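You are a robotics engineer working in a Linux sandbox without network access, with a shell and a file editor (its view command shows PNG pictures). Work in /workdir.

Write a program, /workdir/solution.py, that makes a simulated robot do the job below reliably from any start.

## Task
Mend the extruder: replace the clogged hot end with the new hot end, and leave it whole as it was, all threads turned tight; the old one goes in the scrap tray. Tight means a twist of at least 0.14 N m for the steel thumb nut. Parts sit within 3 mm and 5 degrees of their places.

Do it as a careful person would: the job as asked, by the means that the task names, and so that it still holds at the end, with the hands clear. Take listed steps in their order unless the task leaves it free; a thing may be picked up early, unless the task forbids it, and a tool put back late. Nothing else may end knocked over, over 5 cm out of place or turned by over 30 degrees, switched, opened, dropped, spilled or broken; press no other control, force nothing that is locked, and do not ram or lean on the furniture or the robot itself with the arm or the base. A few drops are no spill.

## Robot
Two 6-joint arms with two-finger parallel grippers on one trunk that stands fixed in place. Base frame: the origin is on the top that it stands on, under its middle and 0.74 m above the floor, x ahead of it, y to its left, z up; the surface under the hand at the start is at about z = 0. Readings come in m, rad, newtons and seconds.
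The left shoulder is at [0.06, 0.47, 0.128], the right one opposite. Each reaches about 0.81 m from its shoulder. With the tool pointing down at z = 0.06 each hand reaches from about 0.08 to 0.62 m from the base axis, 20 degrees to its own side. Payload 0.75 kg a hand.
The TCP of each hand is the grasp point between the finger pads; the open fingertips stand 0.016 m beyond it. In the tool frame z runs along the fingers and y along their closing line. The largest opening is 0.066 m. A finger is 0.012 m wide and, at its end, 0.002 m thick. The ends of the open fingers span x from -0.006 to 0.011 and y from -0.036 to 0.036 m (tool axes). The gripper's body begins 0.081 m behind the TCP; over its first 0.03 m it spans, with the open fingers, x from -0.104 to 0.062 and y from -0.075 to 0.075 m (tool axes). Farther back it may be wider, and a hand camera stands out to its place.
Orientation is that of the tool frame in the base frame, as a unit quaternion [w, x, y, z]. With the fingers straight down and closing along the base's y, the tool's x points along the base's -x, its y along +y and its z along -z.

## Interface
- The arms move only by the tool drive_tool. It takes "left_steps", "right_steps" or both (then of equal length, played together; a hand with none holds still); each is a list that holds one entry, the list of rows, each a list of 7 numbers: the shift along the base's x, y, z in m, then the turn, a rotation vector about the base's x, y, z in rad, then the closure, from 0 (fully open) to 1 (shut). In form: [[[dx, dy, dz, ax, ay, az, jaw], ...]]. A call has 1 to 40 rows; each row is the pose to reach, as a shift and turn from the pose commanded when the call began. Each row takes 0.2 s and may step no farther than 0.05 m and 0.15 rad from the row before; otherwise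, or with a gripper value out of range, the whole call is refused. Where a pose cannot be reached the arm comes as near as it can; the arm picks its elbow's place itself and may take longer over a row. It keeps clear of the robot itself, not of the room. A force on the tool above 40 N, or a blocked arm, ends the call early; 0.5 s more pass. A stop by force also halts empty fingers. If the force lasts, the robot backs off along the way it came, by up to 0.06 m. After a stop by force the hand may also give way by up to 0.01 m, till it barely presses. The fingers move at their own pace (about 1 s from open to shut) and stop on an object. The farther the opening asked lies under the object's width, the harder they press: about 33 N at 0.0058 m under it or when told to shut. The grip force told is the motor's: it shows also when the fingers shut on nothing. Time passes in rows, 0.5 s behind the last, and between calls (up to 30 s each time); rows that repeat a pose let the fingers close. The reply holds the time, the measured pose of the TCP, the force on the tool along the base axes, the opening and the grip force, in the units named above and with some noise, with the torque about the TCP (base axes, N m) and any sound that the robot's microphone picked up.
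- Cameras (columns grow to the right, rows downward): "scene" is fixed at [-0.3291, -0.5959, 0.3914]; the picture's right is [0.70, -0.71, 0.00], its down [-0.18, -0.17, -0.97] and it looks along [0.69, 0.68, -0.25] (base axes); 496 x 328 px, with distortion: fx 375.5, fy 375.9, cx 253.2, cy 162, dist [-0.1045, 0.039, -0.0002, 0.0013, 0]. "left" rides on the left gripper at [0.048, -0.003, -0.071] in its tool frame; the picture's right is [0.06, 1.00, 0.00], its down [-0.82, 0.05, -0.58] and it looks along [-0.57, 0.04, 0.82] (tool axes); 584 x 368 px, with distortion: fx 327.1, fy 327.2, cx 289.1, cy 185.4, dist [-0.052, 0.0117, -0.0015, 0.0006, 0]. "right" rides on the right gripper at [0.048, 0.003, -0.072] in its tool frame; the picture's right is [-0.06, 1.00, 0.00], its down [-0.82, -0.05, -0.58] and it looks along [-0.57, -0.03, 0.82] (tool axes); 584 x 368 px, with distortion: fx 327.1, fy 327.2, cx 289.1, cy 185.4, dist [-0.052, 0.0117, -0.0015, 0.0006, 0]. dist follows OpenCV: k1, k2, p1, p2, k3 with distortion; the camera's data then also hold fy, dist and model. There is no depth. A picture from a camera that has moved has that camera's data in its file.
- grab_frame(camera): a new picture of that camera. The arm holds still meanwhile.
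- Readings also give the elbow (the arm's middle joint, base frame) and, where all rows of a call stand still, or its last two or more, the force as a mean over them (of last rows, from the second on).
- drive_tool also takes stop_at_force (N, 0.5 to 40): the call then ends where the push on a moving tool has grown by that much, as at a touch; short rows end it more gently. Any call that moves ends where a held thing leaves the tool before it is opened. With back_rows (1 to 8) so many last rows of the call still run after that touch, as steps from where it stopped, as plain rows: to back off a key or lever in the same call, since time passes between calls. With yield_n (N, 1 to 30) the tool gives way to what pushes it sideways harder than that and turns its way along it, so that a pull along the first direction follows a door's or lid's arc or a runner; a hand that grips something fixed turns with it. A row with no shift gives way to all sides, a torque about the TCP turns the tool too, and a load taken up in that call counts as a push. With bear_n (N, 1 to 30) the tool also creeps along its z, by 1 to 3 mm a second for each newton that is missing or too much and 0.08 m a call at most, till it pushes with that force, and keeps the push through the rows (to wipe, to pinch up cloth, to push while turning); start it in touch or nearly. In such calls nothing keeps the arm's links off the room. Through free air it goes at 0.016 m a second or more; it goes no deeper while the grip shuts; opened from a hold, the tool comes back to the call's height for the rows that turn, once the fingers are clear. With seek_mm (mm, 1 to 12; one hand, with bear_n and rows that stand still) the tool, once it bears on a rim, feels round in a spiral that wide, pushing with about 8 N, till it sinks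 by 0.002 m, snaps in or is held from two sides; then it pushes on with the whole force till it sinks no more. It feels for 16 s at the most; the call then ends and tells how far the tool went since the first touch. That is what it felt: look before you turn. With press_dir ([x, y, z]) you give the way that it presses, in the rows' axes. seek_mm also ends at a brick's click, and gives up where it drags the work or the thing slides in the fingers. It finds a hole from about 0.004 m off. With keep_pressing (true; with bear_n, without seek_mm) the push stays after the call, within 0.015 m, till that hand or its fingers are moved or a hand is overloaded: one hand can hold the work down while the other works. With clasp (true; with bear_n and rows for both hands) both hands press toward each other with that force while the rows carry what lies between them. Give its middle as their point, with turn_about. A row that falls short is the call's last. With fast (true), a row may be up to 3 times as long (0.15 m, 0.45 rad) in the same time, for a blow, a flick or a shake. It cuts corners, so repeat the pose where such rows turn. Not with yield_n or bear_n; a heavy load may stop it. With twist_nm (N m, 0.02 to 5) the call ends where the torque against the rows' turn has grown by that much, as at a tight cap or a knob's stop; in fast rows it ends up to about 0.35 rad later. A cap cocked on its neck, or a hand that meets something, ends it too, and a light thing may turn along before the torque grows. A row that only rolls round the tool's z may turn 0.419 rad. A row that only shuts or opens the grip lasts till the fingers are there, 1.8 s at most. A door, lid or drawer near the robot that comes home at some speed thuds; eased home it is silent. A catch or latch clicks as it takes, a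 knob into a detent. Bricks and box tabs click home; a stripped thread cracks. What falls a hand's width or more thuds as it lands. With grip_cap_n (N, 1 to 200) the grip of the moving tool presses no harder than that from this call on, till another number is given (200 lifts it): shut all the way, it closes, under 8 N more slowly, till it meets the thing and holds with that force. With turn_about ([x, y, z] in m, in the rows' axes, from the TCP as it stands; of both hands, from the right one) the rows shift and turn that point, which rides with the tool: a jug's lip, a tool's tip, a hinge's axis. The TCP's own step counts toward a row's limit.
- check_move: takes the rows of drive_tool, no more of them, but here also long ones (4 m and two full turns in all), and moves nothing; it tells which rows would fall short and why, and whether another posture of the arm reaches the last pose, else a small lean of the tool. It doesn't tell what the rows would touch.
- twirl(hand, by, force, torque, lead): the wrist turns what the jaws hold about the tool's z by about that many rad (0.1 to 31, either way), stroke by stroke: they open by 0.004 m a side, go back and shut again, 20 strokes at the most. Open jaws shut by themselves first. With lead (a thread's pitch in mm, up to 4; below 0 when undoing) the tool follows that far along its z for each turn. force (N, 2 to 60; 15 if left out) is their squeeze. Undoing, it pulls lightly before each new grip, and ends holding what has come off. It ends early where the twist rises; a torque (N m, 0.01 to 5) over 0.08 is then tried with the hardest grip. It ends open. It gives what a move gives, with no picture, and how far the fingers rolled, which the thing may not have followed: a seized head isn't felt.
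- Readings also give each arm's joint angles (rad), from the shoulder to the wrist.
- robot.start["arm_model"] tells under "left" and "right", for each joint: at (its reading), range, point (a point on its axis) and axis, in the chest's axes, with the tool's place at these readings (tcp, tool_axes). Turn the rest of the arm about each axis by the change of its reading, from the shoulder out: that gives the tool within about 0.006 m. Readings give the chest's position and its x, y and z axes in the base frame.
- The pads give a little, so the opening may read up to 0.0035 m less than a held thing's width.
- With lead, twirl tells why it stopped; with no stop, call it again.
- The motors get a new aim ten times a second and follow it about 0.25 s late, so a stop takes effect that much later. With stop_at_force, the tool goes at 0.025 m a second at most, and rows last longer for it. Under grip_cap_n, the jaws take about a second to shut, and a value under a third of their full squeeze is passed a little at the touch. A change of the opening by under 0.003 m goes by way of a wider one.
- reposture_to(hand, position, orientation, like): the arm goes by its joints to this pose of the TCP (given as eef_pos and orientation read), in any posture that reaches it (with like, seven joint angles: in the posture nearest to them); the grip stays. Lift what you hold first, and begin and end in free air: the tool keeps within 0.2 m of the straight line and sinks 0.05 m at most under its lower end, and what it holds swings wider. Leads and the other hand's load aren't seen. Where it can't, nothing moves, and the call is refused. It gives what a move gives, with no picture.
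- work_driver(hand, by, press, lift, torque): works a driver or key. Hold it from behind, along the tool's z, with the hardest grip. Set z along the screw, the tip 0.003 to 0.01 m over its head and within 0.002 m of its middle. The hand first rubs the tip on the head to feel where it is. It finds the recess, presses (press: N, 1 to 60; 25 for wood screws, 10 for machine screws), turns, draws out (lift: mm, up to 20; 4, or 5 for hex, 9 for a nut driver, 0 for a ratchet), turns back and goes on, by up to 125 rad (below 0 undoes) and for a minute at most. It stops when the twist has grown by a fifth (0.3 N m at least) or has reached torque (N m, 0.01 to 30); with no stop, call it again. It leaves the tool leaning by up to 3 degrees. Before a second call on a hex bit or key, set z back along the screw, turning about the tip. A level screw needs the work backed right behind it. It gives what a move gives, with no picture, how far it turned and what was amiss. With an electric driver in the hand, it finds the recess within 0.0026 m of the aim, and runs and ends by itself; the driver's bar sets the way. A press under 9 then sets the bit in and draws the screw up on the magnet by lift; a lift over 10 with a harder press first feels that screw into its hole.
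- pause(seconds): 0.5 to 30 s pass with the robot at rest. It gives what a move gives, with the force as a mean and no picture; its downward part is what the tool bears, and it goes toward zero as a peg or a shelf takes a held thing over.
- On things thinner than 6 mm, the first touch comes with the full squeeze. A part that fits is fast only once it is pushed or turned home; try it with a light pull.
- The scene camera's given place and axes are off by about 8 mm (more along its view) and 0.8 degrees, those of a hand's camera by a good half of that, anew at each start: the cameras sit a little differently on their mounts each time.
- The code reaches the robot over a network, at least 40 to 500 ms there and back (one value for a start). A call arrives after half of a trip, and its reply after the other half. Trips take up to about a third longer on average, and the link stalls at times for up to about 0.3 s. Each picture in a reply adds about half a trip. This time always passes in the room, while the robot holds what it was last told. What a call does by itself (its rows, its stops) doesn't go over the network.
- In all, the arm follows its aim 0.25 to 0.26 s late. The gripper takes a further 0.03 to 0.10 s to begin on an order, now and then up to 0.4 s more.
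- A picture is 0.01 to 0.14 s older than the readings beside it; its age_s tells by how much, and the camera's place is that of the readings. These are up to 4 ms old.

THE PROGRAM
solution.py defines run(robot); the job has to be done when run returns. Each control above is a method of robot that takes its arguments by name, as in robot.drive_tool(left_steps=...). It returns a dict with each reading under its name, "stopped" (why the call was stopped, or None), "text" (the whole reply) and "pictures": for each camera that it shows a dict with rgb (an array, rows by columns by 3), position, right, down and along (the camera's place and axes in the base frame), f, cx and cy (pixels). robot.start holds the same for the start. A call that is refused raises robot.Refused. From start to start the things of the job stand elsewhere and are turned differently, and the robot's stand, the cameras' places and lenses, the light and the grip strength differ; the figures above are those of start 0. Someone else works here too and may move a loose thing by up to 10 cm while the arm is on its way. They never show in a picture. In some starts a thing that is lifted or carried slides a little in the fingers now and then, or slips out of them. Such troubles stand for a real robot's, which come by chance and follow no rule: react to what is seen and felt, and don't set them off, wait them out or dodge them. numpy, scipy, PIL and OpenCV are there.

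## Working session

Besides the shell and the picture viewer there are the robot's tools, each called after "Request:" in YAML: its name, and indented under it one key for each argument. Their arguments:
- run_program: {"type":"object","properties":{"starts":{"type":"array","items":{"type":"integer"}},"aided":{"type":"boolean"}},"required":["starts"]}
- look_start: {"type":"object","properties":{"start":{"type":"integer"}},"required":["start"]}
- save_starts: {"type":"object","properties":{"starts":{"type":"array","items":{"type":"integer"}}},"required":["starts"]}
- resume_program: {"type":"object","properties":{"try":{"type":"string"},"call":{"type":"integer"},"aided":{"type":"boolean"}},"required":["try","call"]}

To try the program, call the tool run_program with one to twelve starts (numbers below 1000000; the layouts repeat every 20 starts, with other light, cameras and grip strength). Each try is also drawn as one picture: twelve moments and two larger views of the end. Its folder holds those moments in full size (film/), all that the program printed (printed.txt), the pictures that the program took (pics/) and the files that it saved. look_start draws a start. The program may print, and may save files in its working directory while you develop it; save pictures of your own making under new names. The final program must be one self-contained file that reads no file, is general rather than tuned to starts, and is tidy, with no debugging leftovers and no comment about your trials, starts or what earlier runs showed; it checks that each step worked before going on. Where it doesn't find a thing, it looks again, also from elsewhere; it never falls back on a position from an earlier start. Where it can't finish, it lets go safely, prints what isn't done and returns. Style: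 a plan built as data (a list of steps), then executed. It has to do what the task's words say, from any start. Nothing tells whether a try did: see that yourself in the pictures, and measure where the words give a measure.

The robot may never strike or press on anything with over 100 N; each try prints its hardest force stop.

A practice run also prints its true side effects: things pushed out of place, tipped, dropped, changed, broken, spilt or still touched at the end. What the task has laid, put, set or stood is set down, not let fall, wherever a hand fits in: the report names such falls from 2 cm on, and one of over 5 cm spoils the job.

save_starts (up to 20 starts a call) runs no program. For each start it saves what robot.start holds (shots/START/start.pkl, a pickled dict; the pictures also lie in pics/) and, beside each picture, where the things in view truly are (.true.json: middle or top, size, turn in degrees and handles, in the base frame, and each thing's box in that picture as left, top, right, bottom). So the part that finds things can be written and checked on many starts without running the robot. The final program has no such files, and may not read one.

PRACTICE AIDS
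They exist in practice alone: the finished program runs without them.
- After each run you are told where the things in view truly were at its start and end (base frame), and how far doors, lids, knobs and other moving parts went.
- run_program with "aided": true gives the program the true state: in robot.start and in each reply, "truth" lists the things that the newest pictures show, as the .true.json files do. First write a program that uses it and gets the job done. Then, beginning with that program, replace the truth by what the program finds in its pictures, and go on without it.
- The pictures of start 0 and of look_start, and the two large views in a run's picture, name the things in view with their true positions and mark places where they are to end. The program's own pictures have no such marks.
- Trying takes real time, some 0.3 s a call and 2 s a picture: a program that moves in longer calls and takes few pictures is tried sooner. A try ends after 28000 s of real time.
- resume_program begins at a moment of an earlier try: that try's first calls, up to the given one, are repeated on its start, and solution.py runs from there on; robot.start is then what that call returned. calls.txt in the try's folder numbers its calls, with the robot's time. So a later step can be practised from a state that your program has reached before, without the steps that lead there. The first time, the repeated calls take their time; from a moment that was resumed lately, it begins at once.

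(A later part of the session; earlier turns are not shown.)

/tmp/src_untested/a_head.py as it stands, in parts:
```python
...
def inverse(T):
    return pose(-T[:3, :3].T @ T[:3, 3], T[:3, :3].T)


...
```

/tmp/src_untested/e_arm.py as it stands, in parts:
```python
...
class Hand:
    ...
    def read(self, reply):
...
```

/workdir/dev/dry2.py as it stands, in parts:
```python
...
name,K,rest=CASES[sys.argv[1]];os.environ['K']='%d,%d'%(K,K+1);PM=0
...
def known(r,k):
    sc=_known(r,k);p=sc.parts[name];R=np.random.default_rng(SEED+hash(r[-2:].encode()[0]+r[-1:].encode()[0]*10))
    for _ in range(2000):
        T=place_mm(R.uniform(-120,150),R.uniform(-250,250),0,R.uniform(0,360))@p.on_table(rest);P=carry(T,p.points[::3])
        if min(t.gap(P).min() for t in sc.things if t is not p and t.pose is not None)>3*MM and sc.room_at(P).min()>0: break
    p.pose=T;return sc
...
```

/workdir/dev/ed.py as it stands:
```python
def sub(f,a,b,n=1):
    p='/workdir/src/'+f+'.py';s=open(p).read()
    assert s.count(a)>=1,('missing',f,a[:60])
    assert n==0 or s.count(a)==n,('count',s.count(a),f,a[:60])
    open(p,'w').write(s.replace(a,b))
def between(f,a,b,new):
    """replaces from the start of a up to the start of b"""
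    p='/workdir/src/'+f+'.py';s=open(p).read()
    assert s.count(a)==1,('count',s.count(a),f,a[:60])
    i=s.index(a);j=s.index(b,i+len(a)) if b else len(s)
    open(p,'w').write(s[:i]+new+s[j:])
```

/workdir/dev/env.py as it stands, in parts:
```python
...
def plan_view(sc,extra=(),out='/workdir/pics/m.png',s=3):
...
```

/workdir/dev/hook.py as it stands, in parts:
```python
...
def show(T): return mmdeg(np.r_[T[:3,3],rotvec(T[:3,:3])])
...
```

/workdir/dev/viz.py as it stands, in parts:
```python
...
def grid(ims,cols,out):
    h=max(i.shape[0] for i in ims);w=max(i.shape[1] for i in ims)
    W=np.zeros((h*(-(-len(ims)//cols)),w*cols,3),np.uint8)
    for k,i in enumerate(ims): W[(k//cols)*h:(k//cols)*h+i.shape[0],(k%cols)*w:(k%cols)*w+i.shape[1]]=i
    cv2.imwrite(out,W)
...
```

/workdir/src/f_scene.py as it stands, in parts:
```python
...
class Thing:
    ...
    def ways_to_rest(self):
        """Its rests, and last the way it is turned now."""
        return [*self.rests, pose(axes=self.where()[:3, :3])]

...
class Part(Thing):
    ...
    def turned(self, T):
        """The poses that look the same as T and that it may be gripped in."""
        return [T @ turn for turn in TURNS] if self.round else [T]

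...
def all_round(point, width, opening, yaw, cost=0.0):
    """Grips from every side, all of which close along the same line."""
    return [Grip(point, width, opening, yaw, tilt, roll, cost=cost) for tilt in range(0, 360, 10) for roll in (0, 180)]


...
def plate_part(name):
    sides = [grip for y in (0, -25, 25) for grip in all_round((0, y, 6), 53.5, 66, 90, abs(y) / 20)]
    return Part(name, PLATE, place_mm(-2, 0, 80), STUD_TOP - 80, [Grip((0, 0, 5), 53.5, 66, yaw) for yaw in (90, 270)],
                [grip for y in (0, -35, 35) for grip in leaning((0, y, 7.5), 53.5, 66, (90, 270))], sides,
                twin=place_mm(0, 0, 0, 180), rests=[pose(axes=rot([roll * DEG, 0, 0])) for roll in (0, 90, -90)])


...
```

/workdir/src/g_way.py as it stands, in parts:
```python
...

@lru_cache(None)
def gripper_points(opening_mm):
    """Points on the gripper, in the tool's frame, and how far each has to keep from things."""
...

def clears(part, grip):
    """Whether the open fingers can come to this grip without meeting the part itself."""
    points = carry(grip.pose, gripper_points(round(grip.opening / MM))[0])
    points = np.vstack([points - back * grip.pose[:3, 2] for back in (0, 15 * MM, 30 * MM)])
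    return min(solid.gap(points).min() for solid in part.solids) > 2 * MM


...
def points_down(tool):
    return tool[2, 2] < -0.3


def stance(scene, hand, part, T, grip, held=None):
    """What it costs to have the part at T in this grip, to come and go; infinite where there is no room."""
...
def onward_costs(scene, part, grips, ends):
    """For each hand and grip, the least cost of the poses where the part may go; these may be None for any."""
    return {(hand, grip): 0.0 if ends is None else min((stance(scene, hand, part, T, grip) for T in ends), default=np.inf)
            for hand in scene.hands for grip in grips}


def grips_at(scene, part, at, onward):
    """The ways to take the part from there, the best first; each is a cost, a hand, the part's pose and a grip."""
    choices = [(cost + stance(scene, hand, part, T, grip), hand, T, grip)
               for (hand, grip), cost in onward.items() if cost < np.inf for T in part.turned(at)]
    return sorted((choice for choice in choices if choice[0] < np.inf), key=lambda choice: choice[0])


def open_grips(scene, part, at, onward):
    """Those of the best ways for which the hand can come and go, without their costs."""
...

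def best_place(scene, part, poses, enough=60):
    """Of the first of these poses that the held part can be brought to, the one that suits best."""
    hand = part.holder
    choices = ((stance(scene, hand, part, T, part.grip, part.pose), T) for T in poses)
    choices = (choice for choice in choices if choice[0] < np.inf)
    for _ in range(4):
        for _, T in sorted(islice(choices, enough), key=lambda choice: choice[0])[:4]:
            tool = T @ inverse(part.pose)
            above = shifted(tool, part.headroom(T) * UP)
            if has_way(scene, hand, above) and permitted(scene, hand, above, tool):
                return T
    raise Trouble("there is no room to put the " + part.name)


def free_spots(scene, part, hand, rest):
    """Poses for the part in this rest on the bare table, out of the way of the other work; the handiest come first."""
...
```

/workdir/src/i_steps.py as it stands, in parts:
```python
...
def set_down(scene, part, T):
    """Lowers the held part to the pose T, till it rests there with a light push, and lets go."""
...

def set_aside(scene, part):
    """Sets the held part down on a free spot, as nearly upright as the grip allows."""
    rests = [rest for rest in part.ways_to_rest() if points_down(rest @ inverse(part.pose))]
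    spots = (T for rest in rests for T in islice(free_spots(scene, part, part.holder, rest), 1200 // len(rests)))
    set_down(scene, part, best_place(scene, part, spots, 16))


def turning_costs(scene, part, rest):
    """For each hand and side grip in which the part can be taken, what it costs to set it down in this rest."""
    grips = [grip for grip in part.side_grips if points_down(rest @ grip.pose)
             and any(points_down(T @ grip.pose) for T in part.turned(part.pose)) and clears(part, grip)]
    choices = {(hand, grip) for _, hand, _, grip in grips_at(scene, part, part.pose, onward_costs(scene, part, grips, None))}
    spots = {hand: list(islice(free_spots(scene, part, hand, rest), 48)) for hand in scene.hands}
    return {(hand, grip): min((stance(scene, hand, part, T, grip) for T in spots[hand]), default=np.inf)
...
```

```bash
cd /workdir; grep -n -E "TROUBLE|=====|best grip|check|travel|set down" runs/040_start67/log.txt | cut -c1-260 | head -70; cut -c1-150 /tmp/d77.txt | head -50
```

```text
1:===== put in the new hot end 325
3: #326 825s check r   F None Tz 0 w None None  ["right hand would fall short: row 32 (row 32: the arm would meet the robot's body; short by 0.018 m and 0.0 rad; no clear posture reaches the last pose from here; it does with the tool turned by [-0.244, -0.07, 
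4: #327 825s check r   F None Tz 0 w None None  ["right hand would fall short: row 32 (row 32: the arm would meet the robot's body; short by 0.032 m and 0.0 rad; no clear posture reaches the last pose from here)"]
5: #328 825s check r   F None Tz 0 w None None  ["right hand would fall short: row 33 (row 33: the arm would meet the robot's body; short by 0.037 m and 0.0 rad; no clear posture reaches the last pose from here)"]
6: #329 825s check r   F None Tz 0 w None None  ["right hand would fall short: row 34 (row 34: the arm would meet the robot's body; short by 0.03 m and 0.0 rad; no clear posture reaches the last pose from here; it does with the tool turned by [-0.524, -0.035, 
7: #330 825s check r   F None Tz 0 w None None  ["right hand would fall short: row 33 (row 33: the arm would meet the robot's body; short by 0.018 m and 0.0 rad; no clear posture reaches the last pose from here; it does with the tool turned by [-0.262, -0.017,
8: #331 825s check r   F None Tz 0 w None None  ["right hand would fall short: row 33 (row 33: the arm would meet the robot's body; short by 0.005 m and 0.0 rad; no clear posture reaches the last pose from here; it does with the tool turned by [-0.262, -0.017,
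9: #332 825s check r   F None Tz 0 w None None  ["right hand would fall short: row 34 (row 34: the arm would meet the robot's body; short by 0.043 m and 0.0 rad; no clear posture reaches the last pose from here)"]
10: #333 825s check r   F None Tz 0 w None None  ["right hand would fall short: row 29 (row 29: the arm would meet the robot's body; short by 0.018 m and 0.0 rad; no clear posture reaches the last pose from here; it does with the tool turned by [-0.192, 0.14, 
11: #334 825s check r   F None Tz 0 w None None  ["right hand would fall short: row 32 (row 32: the arm would meet the robot's body; short by 0.02 m and 0.0 rad; no clear posture reaches the last pose from here; it does with the tool turned by [-0.244, -0.07, 
12: #335 825s check r   F None Tz 0 w None None  ["right hand would fall short: row 32 (row 32: the arm would meet the robot's body; short by 0.027 m and 0.0 rad; no clear posture reaches the last pose from here; it does with the tool turned by [-0.489, -0.157
13: #336 825s check r   F None Tz 0 w None None  ["right hand would fall short: row 33 (row 33: the arm would meet the robot's body; short by 0.037 m and 0.0 rad; no clear posture reaches the last pose from here)"]
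14:TROUBLE put_on no hand can get at the new hot end
17:travel right [ -34.78 -304.3   156.11] (22, np.float64(0.183))
25: #341 857s check r   F None Tz 0 w None None  ["right hand would fall short: row 19 (row 19: the arm would meet the robot's body; short by 0.027 m and 0.0 rad; no clear posture reaches the last pose from here)"]
26: #342 857s check r   F None Tz 0 w None None  ["right hand would fall short: row 21 (row 21: the arm would meet the robot's body; short by 0.04 m and 0.0 rad; no clear posture reaches the last pose from here)"]
27: #343 857s check r   F None Tz 0 w None None  ["right hand would fall short: row 20 (row 20: the arm would meet the robot's body; short by 0.044 m and 0.0 rad; no clear posture reaches the last pose from here)"]
28: #344 857s check r   F None Tz 0 w None None  ["right hand would fall short: row 15 (row 15: the arm would meet the robot's body; short by 0.041 m and 0.0 rad; no clear posture reaches the last pose from here)"]
29: #345 857s check r   F None Tz 0 w None None  ["right hand would fall short: row 14 (row 14: the arm would meet the robot's body; short by 0.026 m and 0.0 rad; no clear posture reaches the last pose from here)"]
30: #346 857s check r   F None Tz 0 w None None  ["right hand would fall short: row 15 (row 15: the arm would meet the robot's body; short by 0.013 m and 0.0 rad; no clear posture reaches the last pose from here; it does with the tool turned by [-0.524, -0.035
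31: #347 857s check r   F None Tz 0 w None None  ["right hand would fall short: row 15, 16 (row 15: the arm would meet the robot's body; short by 0.01 m and 0.0 rad; no clear posture reaches the last pose from here)"]
32: #348 857s check r   F None Tz 0 w None None  ["right hand would fall short: row 20 (row 20: the arm would meet the robot's body; short by 0.029 m and 0.0 rad; no clear posture reaches the last pose from here; it does with the tool turned by [-0.175, 0.14, 
33: #349 857s check r   F None Tz 0 w None None  ["right hand would fall short: row 19 (row 19: the arm would meet the robot's body; short by 0.027 m and 0.0 rad; no clear posture reaches the last pose from here)"]
34: #350 857s check r   F None Tz 0 w None None  ["right hand would fall short: row 31 (row 31: the arm would meet the robot's body; short by 0.034 m and 0.0 rad; no clear posture reaches the last pose from here)"]
35: #351 857s check r   F None Tz 0 w None None  ["right hand would fall short: row 21 (row 21: the arm would meet the robot's body; short by 0.043 m and 0.0 rad; no clear posture reaches the last pose from here)"]
36:TROUBLE put_on no hand can get at the new hot end
38:travel right [ -32.58 -306.14  157.1 ] (1, np.float64(0.157))
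44: #355 876s check r   F None Tz 0 w None None  ["right hand would fall short: row 18 (row 18: the arm would meet the robot's body; short by 0.024 m and 0.0 rad; no clear posture reaches the last pose from here; it does with the tool turned by [-0.489, -0.14,
45: #356 876s check r   F None Tz 0 w None None  ["right hand would fall short: row 20 (row 20: the arm would meet the robot's body; short by 0.038 m and 0.0 rad; no clear posture reaches the last pose from here)"]
46: #357 876s check r   F None Tz 0 w None None  ["right hand would fall short: row 21 (row 21: the arm would meet the robot's body; short by 0.039 m and 0.0 rad; no clear posture reaches the last pose from here)"]
47: #358 876s check r   F None Tz 0 w None None  ["right hand would fall short: row 18 (row 18: the arm would meet the robot's body; short by 0.008 m and 0.0 rad; no clear posture reaches the last pose from here; it does with the tool turned by [-0.244, -0.087
48: #359 876s check r   F None Tz 0 w None None  ["right hand would fall short: row 16 (row 16: the arm would meet the robot's body; short by 0.035 m and 0.0 rad; no clear posture reaches the last pose from here; it does with the tool turned by [-0.524, -0.017
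49: #360 876s check r   F None Tz 0 w None None  ["right hand would fall short: row 15 (row 15: the arm would meet the robot's body; short by 0.023 m and 0.0 rad; no clear posture reaches the last pose from here; it does with the tool turned by [-0.262, -0.017
50: #361 876s check r   F None Tz 0 w None None  ["right hand would fall short: row 13 (row 13: the arm would meet the robot's body; short by 0.007 m and 0.0 rad; no clear posture reaches the last pose from here; it does with the tool turned by [-0.262, -0.017
51: #362 876s check r   F None Tz 0 w None None  ["right hand would fall short: row 21 (row 21: the arm would meet the robot's body; short by 0.025 m and 0.0 rad; no clear posture reaches the last pose from here; it does with the tool turned by [-0.175, 0.14, 
52: #363 876s check r   F None Tz 0 w None None  ["right hand would fall short: row 31 (row 31: the arm would meet the robot's body; short by 0.037 m and 0.0 rad; no clear posture reaches the last pose from here; it does with the tool turned by [-0.524, -0.017
53: #364 876s check r   F None Tz 0 w None None  ["right hand would fall short: row 17 (row 17: the arm would meet the robot's body; short by 0.048 m and 0.0 rad; no clear posture reaches the last pose from here)"]
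54: #365 876s check r   F None Tz 0 w None None  ["right hand would fall short: row 19 (row 19: the arm would meet the robot's body; short by 0.007 m and 0.0 rad; no clear posture reaches the last pose from here; it does with the tool turned by [-0.244, -0.07,
55: #366 876s check r   F None Tz 0 w None None  ["right hand would fall short: row 32 (row 32: the arm would meet the robot's body; short by 0.021 m and 0.0 rad; no clear posture reaches the last pose from here; it does with the tool turned by [-0.175, 0.122,
56: #367 876s check r   F None Tz 0 w None None  ["right hand would fall short: row 18 (row 18: the arm would meet the robot's body; short by 0.024 m and 0.0 rad; no clear posture reaches the last pose from here; it does with the tool turned by [-0.471, -0.157
57: #368 876s check r   F None Tz 0 w None None  ["right hand would fall short: row 32 (row 32: the arm would meet the robot's body; short by 0.03 m and 0.0 rad; no clear posture reaches the last pose from here; it does with the tool turned by [-0.471, -0.157,
58:TROUBLE put_on no hand can get at the new hot end
60:travel right [ -32.81 -306.47  157.24] (1, np.float64(0.157))
66: #372 900s check r   F None Tz 0 w None None  ["right hand would fall short: row 18 (row 18: the arm would meet the robot's body; short by 0.023 m and 0.0 rad; no clear posture reaches the last pose from here; it does with the tool turned by [-0.489, -0.14,
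67: #373 900s check r   F None Tz 0 w None None  ["right hand would fall short: row 20 (row 20: the arm would meet the robot's body; short by 0.036 m and 0.0 rad; no clear posture reaches the last pose from here)"]
68: #374 900s check r   F None Tz 0 w None None  ["right hand would fall short: row 17 (row 17: the arm would meet the robot's body; short by 0.01 m and 0.0 rad; no clear posture reaches the last pose from here; it does with the tool turned by [-0.244, -0.087,
69: #375 900s check r   F None Tz 0 w None None  ["right hand would fall short: row 21 (row 21: the arm would meet the robot's body; short by 0.037 m and 0.0 rad; no clear posture reaches the last pose from here)"]
70: #376 900s check r   F None Tz 0 w None None  ["right hand would fall short: row 16 (row 16: the arm would meet the robot's body; short by 0.035 m and 0.0 rad; no clear posture reaches the last pose from here)"]
71: #377 900s check r   F None Tz 0 w None None  ["right hand would fall short: row 13 (row 13: the arm would meet the robot's body; short by 0.021 m and 0.0 rad; no clear posture reaches the last pose from here; it does with the tool turned by [-0.262, -0.017
72: #378 900s check r   F None Tz 0 w None None  ["right hand would fall short: row 13 (row 13: the arm would meet the robot's body; short by 0.007 m and 0.0 rad; no clear posture reaches the last pose from here; it does with the tool turned by [-0.262, -0.017
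73: #379 900s check r   F None Tz 0 w None None  ["right hand would fall short: row 21 (row 21: the arm would meet the robot's body; short by 0.025 m and 0.0 rad; no clear posture reaches the last pose from here; it does with the tool turned by [-0.175, 0.14, 
74: #380 900s check r   F None Tz 0 w None None  ["right hand would fall short: row 31 (row 31: the arm would meet the robot's body; short by 0.038 m and 0.0 rad; no clear posture reaches the last pose from here; it does with the tool turned by [-0.524, -0.017
75: #381 900s check r   F None Tz 0 w None None  ["right hand would fall short: row 16, 17 (row 16: the arm would meet the robot's body; short by 0.003 m and 0.0 rad; no clear posture reaches the last pose from here)"]
76: #382 900s check r   F None Tz 0 w None None  ["right hand would fall short: row 32 (row 32: the arm would meet the robot's body; short by 0.023 m and 0.0 rad; no clear posture reaches the last pose from here; it does with the tool turned by [-0.244, -0.07,
77: #383 900s check r   F None Tz 0 w None None  ["right hand would fall short: row 18 (row 18: the arm would meet the robot's body; short by 0.024 m and 0.0 rad; no clear posture reaches the last pose from here; it does with the tool turned by [-0.471, -0.157
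78: #384 900s check r   F None Tz 0 w None None  ["right hand would fall short: row 31 (row 31: the arm would meet the robot's body; short by 0.031 m and 0.0 rad; no clear posture reaches the last pose from here; it does with the tool turned by [-0.471, -0.157
79: #385 900s check r   F None Tz 0 w None None  ["right hand would fall short: row 32 (row 32: the arm would meet the robot's body; short by 0.035 m and 0.0 rad; no clear posture reaches the last pose from here; it does with the tool turned by [-0.489, -0.087
80:TROUBLE put_on no hand can get at the new hot end
82:travel right [ -32.89 -305.55  157.17] (1, np.float64(0.157))
88: #389 921s check r   F None Tz 0 w None None  ["right hand would fall short: row 16 (row 16: the arm would meet the robot's body; short by 0.025 m and 0.0 rad; no clear posture reaches the last pose from here; it does with the tool turned by [-0.489, -0.14,
89: #390 921s check r   F None Tz 0 w None None  ["right hand would fall short: row 20 (row 20: the arm would meet the robot's body; short by 0.039 m and 0.0 rad; no clear posture reaches the last pose from here)"]
90: #391 921s check r   F None Tz 0 w None None  ["right hand would fall short: row 20 (row 20: the arm would meet the robot's body; short by 0.041 m and 0.0 rad; no clear posture reaches the last pose from here)"]
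91: #392 921s check r   F None Tz 0 w None None  ["right hand would fall short: row 18 (row 18: the arm would meet the robot's body; short by 0.01 m and 0.0 rad; no clear posture reaches the last pose from here; it does with the tool turned by [-0.244, -0.087,
92: #393 921s check r   F None Tz 0 w None None  ["right hand would fall short: row 16 (row 16: the arm would meet the robot's body; short by 0.038 m and 0.0 rad; no clear posture reaches the last pose from here)"]
93: #394 921s check r   F None Tz 0 w None None  ["right hand would fall short: row 13 (row 13: the arm would meet the robot's body; short by 0.024 m and 0.0 rad; no clear posture reaches the last pose from here; it does with the tool turned by [-0.524, -0.035
94: #395 921s check r   F None Tz 0 w None None  ["right hand would fall short: row 21 (row 21: the arm would meet the robot's body; short by 0.027 m and 0.0 rad; no clear posture reaches the last pose from here; it does with the tool turned by [-0.175, 0.14, 
95: #396 921s check r   F None Tz 0 w None None  ["right hand would fall short: row 13 (row 13: the arm would meet the robot's body; short by 0.01 m and 0.0 rad; no clear posture reaches the last pose from here; it does with the tool turned by [-0.262, -0.017,
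96: #397 921s check r   F None Tz 0 w None None  ["right hand would fall short: row 31 (row 31: the arm would meet the robot's body; short by 0.04 m and 0.0 rad; no clear posture reaches the last pose from here)"]
97: #398 921s check r   F None Tz 0 w None None  ["right hand would fall short: row 16, 17 (row 16: the arm would meet the robot's body; short by 0.007 m and 0.0 rad; no clear posture reaches the last pose from here)"]
98: #399 921s check r   F None Tz 0 w None None  ["right hand would fall short: row 28 (row 28: the arm would meet the robot's body; short by 0.026 m and 0.0 rad; no clear posture reaches the last pose from here; it does with the tool turned by [-0.175, 0.122,
Timeout (0:01:00)!
Thread 0x00007f2a4795f780 (most recent call first):
  File "sol", line ??? in pose
  <invalid frame>
Timeout (0:01:00)!
Thread 0x00007f2a4795f780 (most recent call first):
  File "sol", line 912 in gap
  File "sol", line 1304 in clearance
  File "sol", line 1435 in stance
  File "sol", line 1823 in <genexpr>
  File "sol", line 1823 in turning_costs
  File "sol", line 1834 in <genexpr>
  File "sol", line 1834 in stand_up
  File "sol", line 2077 in put_on
  File "<string>", line 59 in g
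  File "sol", line 2153 in safely
  File "sol", line 2190 in run
  File "<string>", line 63 in dry
  File "<string>", line 24 in <module>
  File "<string>", line 3 in <module>
Timeout (0:01:00)!
Thread 0x00007f2a4795f780 (most recent call first):
  File "sol", line 543 in forward
  File "sol", line 637 in axes
  File "sol", line 641 in tool
  File "sol", line 1290 in clearance
  File "sol", line 1435 in stance
  File "sol", line 1823 in <genexpr>
  File "sol", line 1823 in turning_costs
  File "sol", line 1834 in <genexpr>
  File "sol", line 1834 in stand_up
  File "sol", line 2077 in put_on
  File "<string>", line 59 in g
  File "sol", line 2153 in safely
  File "sol", line 2190 in run
  File "<string>", line 63 in dry
  File "<string>", line 24 in <module>
  File "<string>", line 3 in <module>
Timeout (0:01:00)!
Thread 0x00007f2a4795f780 (most recent call first):
  File "sol", line 542 in forward
  File "sol", line 637 in axes
  File "sol", line 645 in skeleton
  File "sol", line 1290 in clearance
  File "sol", line 1435 in stance
  File "sol", line 1823 in <genexpr>
  File "sol", line 1823 in turning_costs
  File "sol", line 1834 in <genexpr>
```

```bash
cd /workdir && pkill -f dry2; grep -v -E "would fall short|settle|creep|drive|match|stand|pic" runs/040_start67/log.txt | cut -c1-170 | sed -n 1,70p; ls -la --time-style=full-iso runs/040_start67/ | cut -c25-120; grep -c "would fall short" runs/040_start67/log.txt
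```

```text
===== put in the new hot end 325
off seat new hot end [ -17.7  -274.28  -66.48    2.56  -56.8     0.  ]
TROUBLE put_on no hand can get at the new hot end
travel right [ -34.78 -304.3   156.11] (22, np.float64(0.183))
guess new hot end 340 0.77 [ -24.65 -274.84   13.92    0.    -82.5     0.  ]
off seat new hot end [ -15.54 -276.02  -65.82    2.25  -56.94    0.  ]
TROUBLE put_on no hand can get at the new hot end
travel right [ -32.58 -306.14  157.1 ] (1, np.float64(0.157))
off seat new hot end [ -15.8  -276.32  -65.93    2.1   -57.03    0.  ]
TROUBLE put_on no hand can get at the new hot end
travel right [ -32.81 -306.47  157.24] (1, np.float64(0.157))
off seat new hot end [ -15.89 -275.33  -66.18    1.9   -57.09    0.  ]
TROUBLE put_on no hand can get at the new hot end
travel right [ -32.89 -305.55  157.17] (1, np.float64(0.157))
off seat new hot end [ -15.59 -275.78  -66.39    2.04  -57.12    0.  ]
 #401 921s check r   F None Tz 0 w None None  ['every row is in reach']
best grip new hot end right [ -36.23 -268.39   24.48   -8.41  167.    -56.41]
travel right [ -40.22 -241.32   60.21] (13, np.float64(0.151))
in hand new hot end [-1.07 -0.03 -0.4  -0.31 -2.06  0.81]
 #426 978s check r   F None Tz 0 w None None  ['every row is in reach']
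travel right [ 123.6  -425.17   45.9 ] (36, np.float64(0.146))
in hand new hot end [-1.31  0.02  2.28 -0.38  4.23  0.29]
set down new hot end height -2.5
 #439 1033s check r   F None Tz 0 w None None  ['every row is in reach']
best grip new hot end right [ 128.47 -432.06   25.96  -80.47  132.78   18.57]
travel right [ 118.42 -450.04   65.97] (6, np.float64(0.068))
in hand new hot end [-0.85 -0.03 -1.23  0.65  0.05 -0.66]
 #463 1078s check r   F None Tz 0 w None None  ['every row is in reach']
travel right [-18.32  -4.73 172.28] (41, np.float64(0.222))
in hand new hot end [-0.85  0.05 -1.12  0.76 -0.11 -0.58]
in hand new hot end [-0.76 -0.01 -1.19  0.9  -0.08 -0.42]
enter new hot end (0, 0) [-0.83  0.51 52.95 -1.13 -0.4   0.  ]
sticks (0, 0)
sticks (1.3, 0)
sticks (-1.3, 0)
sticks (0, 1.3)
off seat new hot end [-0.04  0.03 -0.34 -0.06 -0.    0.  ]
===== put on the clamp plate 504
off seat clamp plate [-153.71 -157.09  -79.91    0.07   -0.2    30.47]
 #505 1165s check r   F None Tz 0 w None None  ['every row is in reach']
best grip clamp plate right [-157.04 -154.98   19.09 -156.09   89.26   -0.13]
travel right [-157.17 -155.08   64.09] (15, np.float64(0.122))
in hand clamp plate [-0.69  0.03  0.44 -0.18  0.68  0.26]
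 #525 1204s check r   F None Tz 0 w None None  ['every row is in reach']
travel right [ -2.04   1.58 183.78] (14, np.float64(0.184))
in hand clamp plate [-0.72  0.03  0.59 -0.28  0.56  0.27]
in hand clamp plate [-0.8   0.05  0.56 -0.52  0.59  0.26]
enter clamp plate (0, 0) [-0.32 -0.07 18.71 -1.59  0.65 -0.13]
off seat clamp plate [-0.02  0.21  0.57 -0.07  0.03 -0.12]
===== put on the motor unit 547
off seat motor unit [-319.84  -79.2   -93.22   -0.3    -0.11   59.77]
 #548 1248s check r   F None Tz 0 w None None  ['every row is in reach']
best grip motor unit right [-316.23  -72.58   39.78  155.81   89.55    0.17]
travel right [-316.42  -72.42   84.78] (49, np.float64(0.311))
in hand motor unit [-0.11 -0.09 -0.57  0.18  0.12 -0.  ]
 #572 1304s check r   F None Tz 0 w None None  ['every row is in reach']
travel right [  7.69   0.04 174.73] (44, np.float64(0.287))
in hand motor unit [ 3.2  -0.03  3.23  0.07  6.47  0.15]
in hand motor unit [ 3.41 -0.03  3.26  0.04  6.73  0.22]
enter motor unit (0, 0) [ 0.11 -0.53  9.04 -1.24  0.03  0.21]
off seat motor unit [ 0.42  0.55  0.37 -0.    0.09  0.25]
===== screw on the right nut 597
 #598 1360s check r   F None Tz 0 w None None  ['every row is in reach']
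best grip right nut right [-121.62  -38.37   17.65 -166.2   -67.94   -0.32]
travel right [-121.64  -38.76   62.65] (14, np.float64(0.177))
in hand right nut [-0.62  0.1   0.88 -0.74 -0.49 -0.37]
travel right [  0.58 -53.47 146.81] (23, np.float64(0.19))
in hand right nut [-0.64  0.13  0.98 -0.76 -0.35 -0.38]
in hand right nut [-0.8   0.14  1.15 -0.82 -0.64 -0.41]
enter right nut (0, 0) [ 0.01 -0.33  4.51 -1.12  0.57  0.  ]

nt     4096 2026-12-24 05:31:26.998420163 +0000 .
nt     4096 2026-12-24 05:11:47.922473114 +0000 ..
nt    19040 1970-01-01 00:00:00.000000000 +0000 calls.txt
nt     4096 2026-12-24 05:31:26.950420165 +0000 film
nt  1170660 1970-01-01 00:00:00.000000000 +0000 film.png
nt   245734 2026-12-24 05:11:51.522011438 +0000 known00.pkl
nt   245735 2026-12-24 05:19:08.476159234 +0000 known01.pkl
nt   245662 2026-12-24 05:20:50.833649935 +0000 known02.pkl
nt   245735 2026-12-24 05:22:56.800109433 +0000 known03.pkl
nt   245735 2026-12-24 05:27:02.999784012 +0000 known04.pkl
nt   245735 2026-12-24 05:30:36.722608365 +0000 known05.pkl
nt    75032 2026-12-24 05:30:44.630422065 +0000 log.txt
nt     4096 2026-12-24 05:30:36.249500427 +0000 pics
nt      240 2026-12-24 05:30:44.630422065 +0000 printed.txt
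nt   152307 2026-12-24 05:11:47.927830036 +0000 solution.py
nt 22986749 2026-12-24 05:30:44.630422065 +0000 tape.pkl
nt    23972 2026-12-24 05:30:36.562422428 +0000 views.pkl
64
```

```bash
cd /workdir && ps aux --sort=-%cpu | head -5 | cut -c1-160; uptime; nproc; ls -la --time-style=full-iso runs/039_start67/ runs/036_start79 | grep -E "known|log|solution" | cut -c30-120; python -c "
import time
t=time.time();s=0
for i in range(20000000): s+=i
print(time.time()-t)"
```

```text
USER       PID %CPU %MEM    VSZ   RSS TTY      STAT START   TIME COMMAND
root         1  0.4  0.3  67464 14416 ?        S<Ll Dec23   4:24 /process_api --firecracker-init --addr 0.0.0.0:2024 --max-ws-buffer-size 32768 --block-local-co
root     10757  0.4  0.0      0     0 ?        I    03:14   0:34 [kdamond.0]
root        43  0.0  0.0      0     0 ?        SN   Dec23   0:14 [khugepaged]
 05:32:00 up 17:09,  0 users,  load average: 0.00, 0.08, 0.56
2
 10835 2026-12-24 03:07:09.978467839 +0000 known00.pkl
 12266 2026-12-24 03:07:23.664616847 +0000 known01.pkl
 12266 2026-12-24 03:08:40.630764526 +0000 known02.pkl
 12266 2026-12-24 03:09:22.580142921 +0000 known03.pkl
245560 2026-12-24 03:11:39.157310491 +0000 known04.pkl
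245694 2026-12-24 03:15:38.216976240 +0000 known05.pkl
245695 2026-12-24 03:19:34.930068343 +0000 known06.pkl
245696 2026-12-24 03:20:52.997605172 +0000 known07.pkl
245622 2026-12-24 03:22:11.929446929 +0000 known08.pkl
245697 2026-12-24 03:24:35.811083070 +0000 known09.pkl
245701 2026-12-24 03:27:10.426755029 +0000 known10.pkl
245625 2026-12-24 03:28:45.853999667 +0000 known11.pkl
245701 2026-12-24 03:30:15.332376247 +0000 known12.pkl
245701 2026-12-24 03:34:38.604403849 +0000 known13.pkl
245701 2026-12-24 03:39:30.121594088 +0000 known14.pkl
 84184 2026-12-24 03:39:41.722721289 +0000 log.txt
101706 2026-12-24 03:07:06.394197573 +0000 solution.py
5734 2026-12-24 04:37:26.314153197 +0000 known00.pkl
4937 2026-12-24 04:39:35.738925678 +0000 log.txt
6321 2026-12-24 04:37:22.782467556 +0000 solution.py
1.390251636505127
```

```bash
cd /workdir && export OMP_NUM_THREADS=1
python - <<'E'
import sys;sys.path.insert(0,'dev')
from ed import *
between('i_steps','def turning_costs','def stand_up','''def turning_costs(scene, part, rest):
    """For each hand and side grip in which the part can be taken, what it costs to set it down in this rest."""
    grips = [grip for grip in part.side_grips if points_down(rest @ grip.pose)
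             and any(points_down(T @ grip.pose) for T in part.turned(part.pose)) and clears(part, grip)]
    choices = grips_at(scene, part, part.pose, onward_costs(scene, part, grips, None))
    spots = {hand: list(islice(free_spots(scene, part, hand, rest), 36)) for hand in scene.hands}
    return {(hand, grip): min(islice(filter(np.isfinite, (stance(scene, hand, part, T, grip) for T in spots[hand])), 4),
                              default=np.inf)
            for hand, grip in list(dict.fromkeys(choice[1::2] for choice in choices))[:40]}


''')
E
cat dev/ed.py; (V=1 timeout 100 python dev/dry2.py plate 0 1 036_start77 2>&1 | cut -c1-150 | head -30) & (V=1 timeout 100 python dev/dry2.py plate 0 1 036_start73 2>&1 | cut -c1-150 | head -12); wait
```

```text
def sub(f,a,b,n=1):
    p='/workdir/src/'+f+'.py';s=open(p).read()
    assert s.count(a)>=1,('missing',f,a[:60])
    assert n==0 or s.count(a)==n,('count',s.count(a),f,a[:60])
    open(p,'w').write(s.replace(a,b))
def between(f,a,b,new):
    """replaces from the start of a up to the start of b"""
    p='/workdir/src/'+f+'.py';s=open(p).read()
    assert s.count(a)==1,('count',s.count(a),f,a[:60])
    i=s.index(a);j=s.index(b,i+len(a)) if b else len(s)
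    open(p,'w').write(s[:i]+new+s[j:])
===== put on the clamp plate 0
TROUBLE put_on the clamp plate cannot be turned upright
TROUBLE put_on the clamp plate cannot be turned upright
TROUBLE put_on the clamp plate cannot be turned upright
TROUBLE put_on the clamp plate cannot be turned upright
TROUBLE put_on the clamp plate cannot be turned upright
TROUBLE put_on the clamp plate cannot be turned upright
TROUBLE put_on the clamp plate cannot be turned upright
Stopped, because the clamp plate cannot be turned upright. Not done: put on the clamp plate.
036_start73 0 FAIL 17s 7 T:the clamp plate cannot be turned upright T:the clamp plate cannot be turned upright T:the clamp plate cannot be turned upri
```

```bash
cd /workdir && export OMP_NUM_THREADS=1; cat > /tmp/t2.py <<'E'
import sys;sys.argv=['x','plate','0','0']
exec(open('/workdir/dev/dry2.py').read())
SEED=0;ims=[]
for r in ('036_start77','036_start73'):
    sc=known(r,10);p=sc.parts[name];print(show(p.pose))
    for R in p.ways_to_rest():
        t=time.time()
        g=[grip for grip in p.side_grips if points_down(R @ grip.pose) and any(points_down(T @ grip.pose) for T in p.turned(p.pose))]
        g2=[x for x in g if clears(p,x)]
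        ch=grips_at(sc,p,p.pose,onward_costs(sc,p,g2,None));t1=time.time()
        tc=turning_costs(sc,p,R);t2=time.time()
        print(len(g),len(g2),len(ch),sum(c<np.inf for c in tc.values()),len(list(open_grips(sc,p,p.pose,tc))),'%.1f %.1f %.1f'%(t1-t,t2-t1,time.time()-t2),flush=True)
    ims.append(plan_view(sc,out=None))
grid(ims,2,'/workdir/pics/m.png')
E
timeout 300 python /tmp/t2.py
```

```text
[-114.37 -249.5    12.02   50.21  172.85    0.  ]
0 0 0 0 0 0.0 0.2 0.0
36 34 10 6 6 1.2 2.6 2.1
36 34 1 0 0 0.8 1.2 0.0
90 86 25 25 10 2.4 4.1 3.5
[-104.12  196.77   12.02  180.      0.93    0.  ]
0 0 0 0 0 0.0 0.2 0.0
36 34 0 0 0 0.8 1.0 0.0
36 34 0 0 0 0.9 0.9 0.0
90 86 0 0 0 1.3 1.7 0.0
```

View /workdir/pics/m.png

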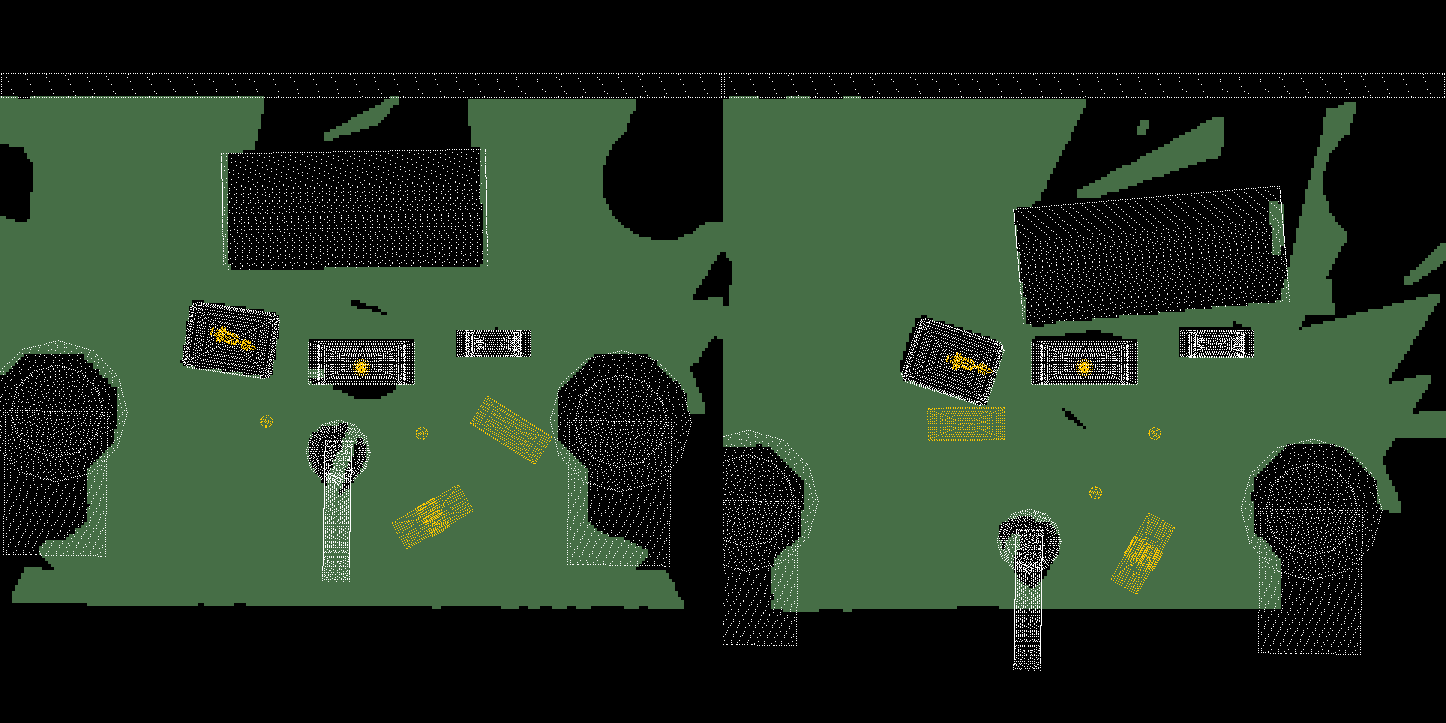

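```bash
cd /workdir && export OMP_NUM_THREADS=1; python - <<'E'
import sys;sys.path.insert(0,'dev')
from ed import *
sub('f_scene','for y in (0, -25, 25) for grip in all_round((0, y, 6), 53.5, 66, 90, abs(y) / 20)]','for y in (0, -22, 22, -42, 42) for grip in all_round((0, y, 6), 53.5, 66, 90, abs(y) / 15)]')
E
(V=1 timeout 80 python -u dev/dry2.py plate 0 1 036_start77 2>&1 | cut -c1-150 | head -30) & (timeout 80 python -u dev/dry2.py plate 0 1 036_start73 2>&1 | cut -c1-250 | head -12); wait
```

```text
036_start73 0 ok 40s 2 T:the clamp plate cannot be turned upright T:the clamp plate cannot be turned upright @(-104,196) l(-179,220|0.0) @(-179,220) l(-200,239|1.0) @(-200,239) l(-200,200|1.0) @(-200,200) r(-2,0|1.0) 
===== put on the clamp plate 0
best grip clamp plate right [-110.54 -243.47   18.32   78.01 -141.88   13.75]
travel right [-102.3  -230.47   60.61] (26, np.float64(0.161))
travel right [ 200.   -332.3    89.14] (44, np.float64(0.19))
set down clamp plate height -0.0
best grip clamp plate right [ 200.   -322.44   78.01 -116.4   116.4    20.53]
travel right [ 200.   -337.83  120.3 ] (20, np.float64(0.187))
travel right [ 220.   -322.44   96.01] (2, np.float64(0.098))
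set down clamp plate height 0.0
best grip clamp plate right [ 220.   -322.44   78.01 -116.4   116.4    20.53]
travel right [ 220.   -337.83  120.3 ] (9, np.float64(0.17))
travel right [ 220.   -322.44   96.01] (1, np.float64(0.096))
set down clamp plate height -0.0
best grip clamp plate right [ 220.   -322.44   78.01 -116.4   116.4    20.53]
travel right [ 220.   -337.83  120.3 ] (9, np.float64(0.17))
travel right [ 220.   -322.44   96.01] (1, np.float64(0.096))
set down clamp plate height -0.0
best grip clamp plate right [ 220.   -322.44   78.01 -116.4   116.4    20.53]
travel right [ 220.   -337.83  120.3 ] (9, np.float64(0.17))
travel right [ 220.   -322.44   96.01] (1, np.float64(0.096))
set down clamp plate height -0.0
best grip clamp plate right [ 220.   -322.44   78.01 -116.4   116.4    20.53]
travel right [ 220.   -337.83  120.3 ] (9, np.float64(0.17))
travel right [ 220.   -322.44   96.01] (1, np.float64(0.096))
set down clamp plate height -0.0
TROUBLE put_on the clamp plate cannot be turned upright
best grip clamp plate right [ 220.   -322.44   78.01 -116.4   116.4    20.53]
travel right [ 220.   -337.83  120.3 ] (6, np.float64(0.17))
travel right [ 220.   -322.44   96.01] (1, np.float64(0.096))
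set down clamp plate height -0.0
```

```bash
cd /workdir && export OMP_NUM_THREADS=1; python - <<'E'
import sys;sys.path.insert(0,'dev')
from ed import *
between('i_steps','def set_aside','def stand_up','''def set_aside(scene, part):
    """Sets the held part down on a free spot, as nearly upright as the grip allows."""
    def suits(T, better):
        return not better or (stance(scene, part.holder, part, T, part.grip, part.pose) < np.inf
                              and can_be_turned(scene, part, T, better))

    spots = (T for number, rest in enumerate(part.ways_to_rest()) if points_down(rest @ inverse(part.pose))
             for T in islice(free_spots(scene, part, part.holder, rest), 300 if number else 1200)
             if suits(T, part.rests[:number]))
    set_down(scene, part, best_place(scene, part, spots, 8 if part.grip in part.side_grips else 16))


''')
sub('g_way','def clears(part, grip):','@lru_cache(None)\ndef clears(part, grip):')
sub('g_way','def best_place(','''def turning_grips(part, T, rest):
    """The side grips in which the part can be taken from T and set down in this rest."""
    return [grip for grip in part.side_grips if points_down(rest @ grip.pose)
            and any(points_down(P @ grip.pose) for P in part.turned(T)) and clears(part, grip)]


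def first_finite(costs, count):
    return list(islice(filter(np.isfinite, costs), count))


def can_be_turned(scene, part, T, rests):
    """Whether there are several ways to take the part from T toward one of these rests."""
    grips = [grip for rest in rests for grip in turning_grips(part, T, rest)]
    costs = (stance(scene, hand, part, P, grip) for hand, grip, P in product(scene.hands, grips, part.turned(T)))
    return len(first_finite(costs, 4)) == 4


def turning_costs(scene, part, rest):
    """For each hand and side grip in which the part can be taken, what it costs to set it down in this rest."""
    choices = grips_at(scene, part, part.pose, onward_costs(scene, part, turning_grips(part, part.pose, rest), None))
    spots = {hand: list(islice(free_spots(scene, part, hand, rest), 36)) for hand in scene.hands}
    return {(hand, grip): min(first_finite((stance(scene, hand, part, T, grip) for T in spots[hand]), 4), default=np.inf)
            for hand, grip in list(dict.fromkeys(choice[1::2] for choice in choices))[:40]}


def best_place(''')
E
R="036_start71 036_start72 036_start75 036_start76 036_start77 036_start78"
cat > /tmp/r.sh <<'E'
#!/bin/bash
o=$1; shift; timeout ${TO:-240} "$@" > $o 2>&1
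E
/tmp/r.sh /tmp/d1.txt python dev/dry2.py plate 0 2 $R & (TO=100 /tmp/r.sh /tmp/d2.txt python dev/dry2.py nut 0 1 $R; TO=140 /tmp/r.sh /tmp/d3.txt python dev/dry2.py motor_u 1 1 $R); wait; cut -c1-260 /tmp/d1.txt /tmp/d2.txt /tmp/d3.txt
```

```text
036_start71 0 ok 27s 0 @(143,221) l(119,280|-0.0) @(119,280) l(120,260|1.0) @(120,260) l(-2,0|1.0) 
036_start72 0 ok 20s 0 @(-61,-243) r(-140,-180|0.0) @(-140,-180) r(-120,-199|1.0) @(-120,-199) r(-2,0|1.0) 
036_start75 0 ok 17s 0 @(117,-70) r(159,-260|0.0) @(159,-260) r(159,-260|1.0) @(159,-260) r(-2,0|1.0) 
036_start76 0 ok 29s 0 @(-24,164) l(-100,220|-0.0) @(-100,220) l(-99,220|1.0) @(-99,220) l(-140,180|1.0) @(-140,180) r(-2,0|1.0) 
```

```bash
cd /workdir && export OMP_NUM_THREADS=1; cat > /tmp/ts.py <<'E'
import sys,time
t=time.time()
for l in sys.stdin: print('%3.0f'%(time.time()-t),l.rstrip()[:130],flush=True)
E
(V=1 timeout 120 python -u dev/dry2.py nut 0 1 036_start71 2>&1 | python /tmp/ts.py | head -24 > /tmp/d1.txt) & (V=1 timeout 60 python -u dev/dry2.py plate 0 1 036_start77 2>&1 | python /tmp/ts.py | head -20 > /tmp/d2.txt; V=1 timeout 60 python -u dev/dry2.py motor_u 1 1 036_start71 2>&1 | python /tmp/ts.py | head -20 >/tmp/d3.txt); wait; cat /tmp/d[123].txt
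```

```text
  3 ===== screw on the right nut 0
 11 TROUBLE put_on_nut the right nut cannot be turned upright
 20 TROUBLE put_on_nut the right nut cannot be turned upright
 30 best grip right nut left [ -74.73  145.07   20.78 -143.63  -74.5   -38.48]
 30 travel left [-87.69 126.68  59.75] (24, np.float64(0.302))
 58 travel left [ 64.26 190.78  38.78] (24, np.float64(0.139))
 58 set down right nut height 0.0
 74 best grip right nut left [ 61.47 196.83  23.91  96.94 151.67   0.  ]
 75 travel left [ 61.47 196.83  68.91] (10, np.float64(0.085))
 85 travel left [-116.83   41.47   41.91] (34, np.float64(0.144))
 85 set down right nut height 0.0
100 best grip right nut right [-116.83   41.47   23.91  -38.7   175.79    0.  ]
100 travel right [-116.83   41.47   68.91] (27, np.float64(0.307))
109 travel right [-117.15  -62.01   41.91] (17, np.float64(0.095))
109 set down right nut height 0.0
  3 ===== put on the clamp plate 0
  8 best grip clamp plate right [-110.54 -243.47   18.32   78.01 -141.88   13.75]
  8 travel right [-102.3  -230.47   60.61] (26, np.float64(0.161))
 20 travel right [ 200.   -332.3    89.14] (44, np.float64(0.19))
 20 set down clamp plate height -0.0
 31 best grip clamp plate right [ 200.   -322.44   78.01 -116.4   116.4    20.53]
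 31 travel right [ 200.   -337.83  120.3 ] (20, np.float64(0.187))
 37 travel right [ 217.56 -320.     96.01] (22, np.float64(0.121))
 37 set down clamp plate height 0.0
 53 best grip clamp plate right [ 217.56 -320.     78.01   -0.    160.      0.  ]
 53 travel right [ 202.17 -320.    120.3 ] (9, np.float64(0.17))
 58 travel right [ 217.56 -320.     96.01] (1, np.float64(0.096))
 58 set down clamp plate height 0.0
  3 ===== put on the motor unit 0
  7 best grip motor unit right [-106.62 -176.76   33.77  -24.83 -175.62   18.46]
  7 travel right [-104.03 -167.77   77.79] (21, np.float64(0.144))
 38 travel right [-238.69 -134.89   51.77] (7, np.float64(0.055))
 38 set down motor unit height 0.0
 41 best grip motor unit right [-238.69 -134.89   33.77  -21.49  176.28  -18.53]
 41 travel right [-240.94 -125.81   77.79] (1, np.float64(0.078))
```

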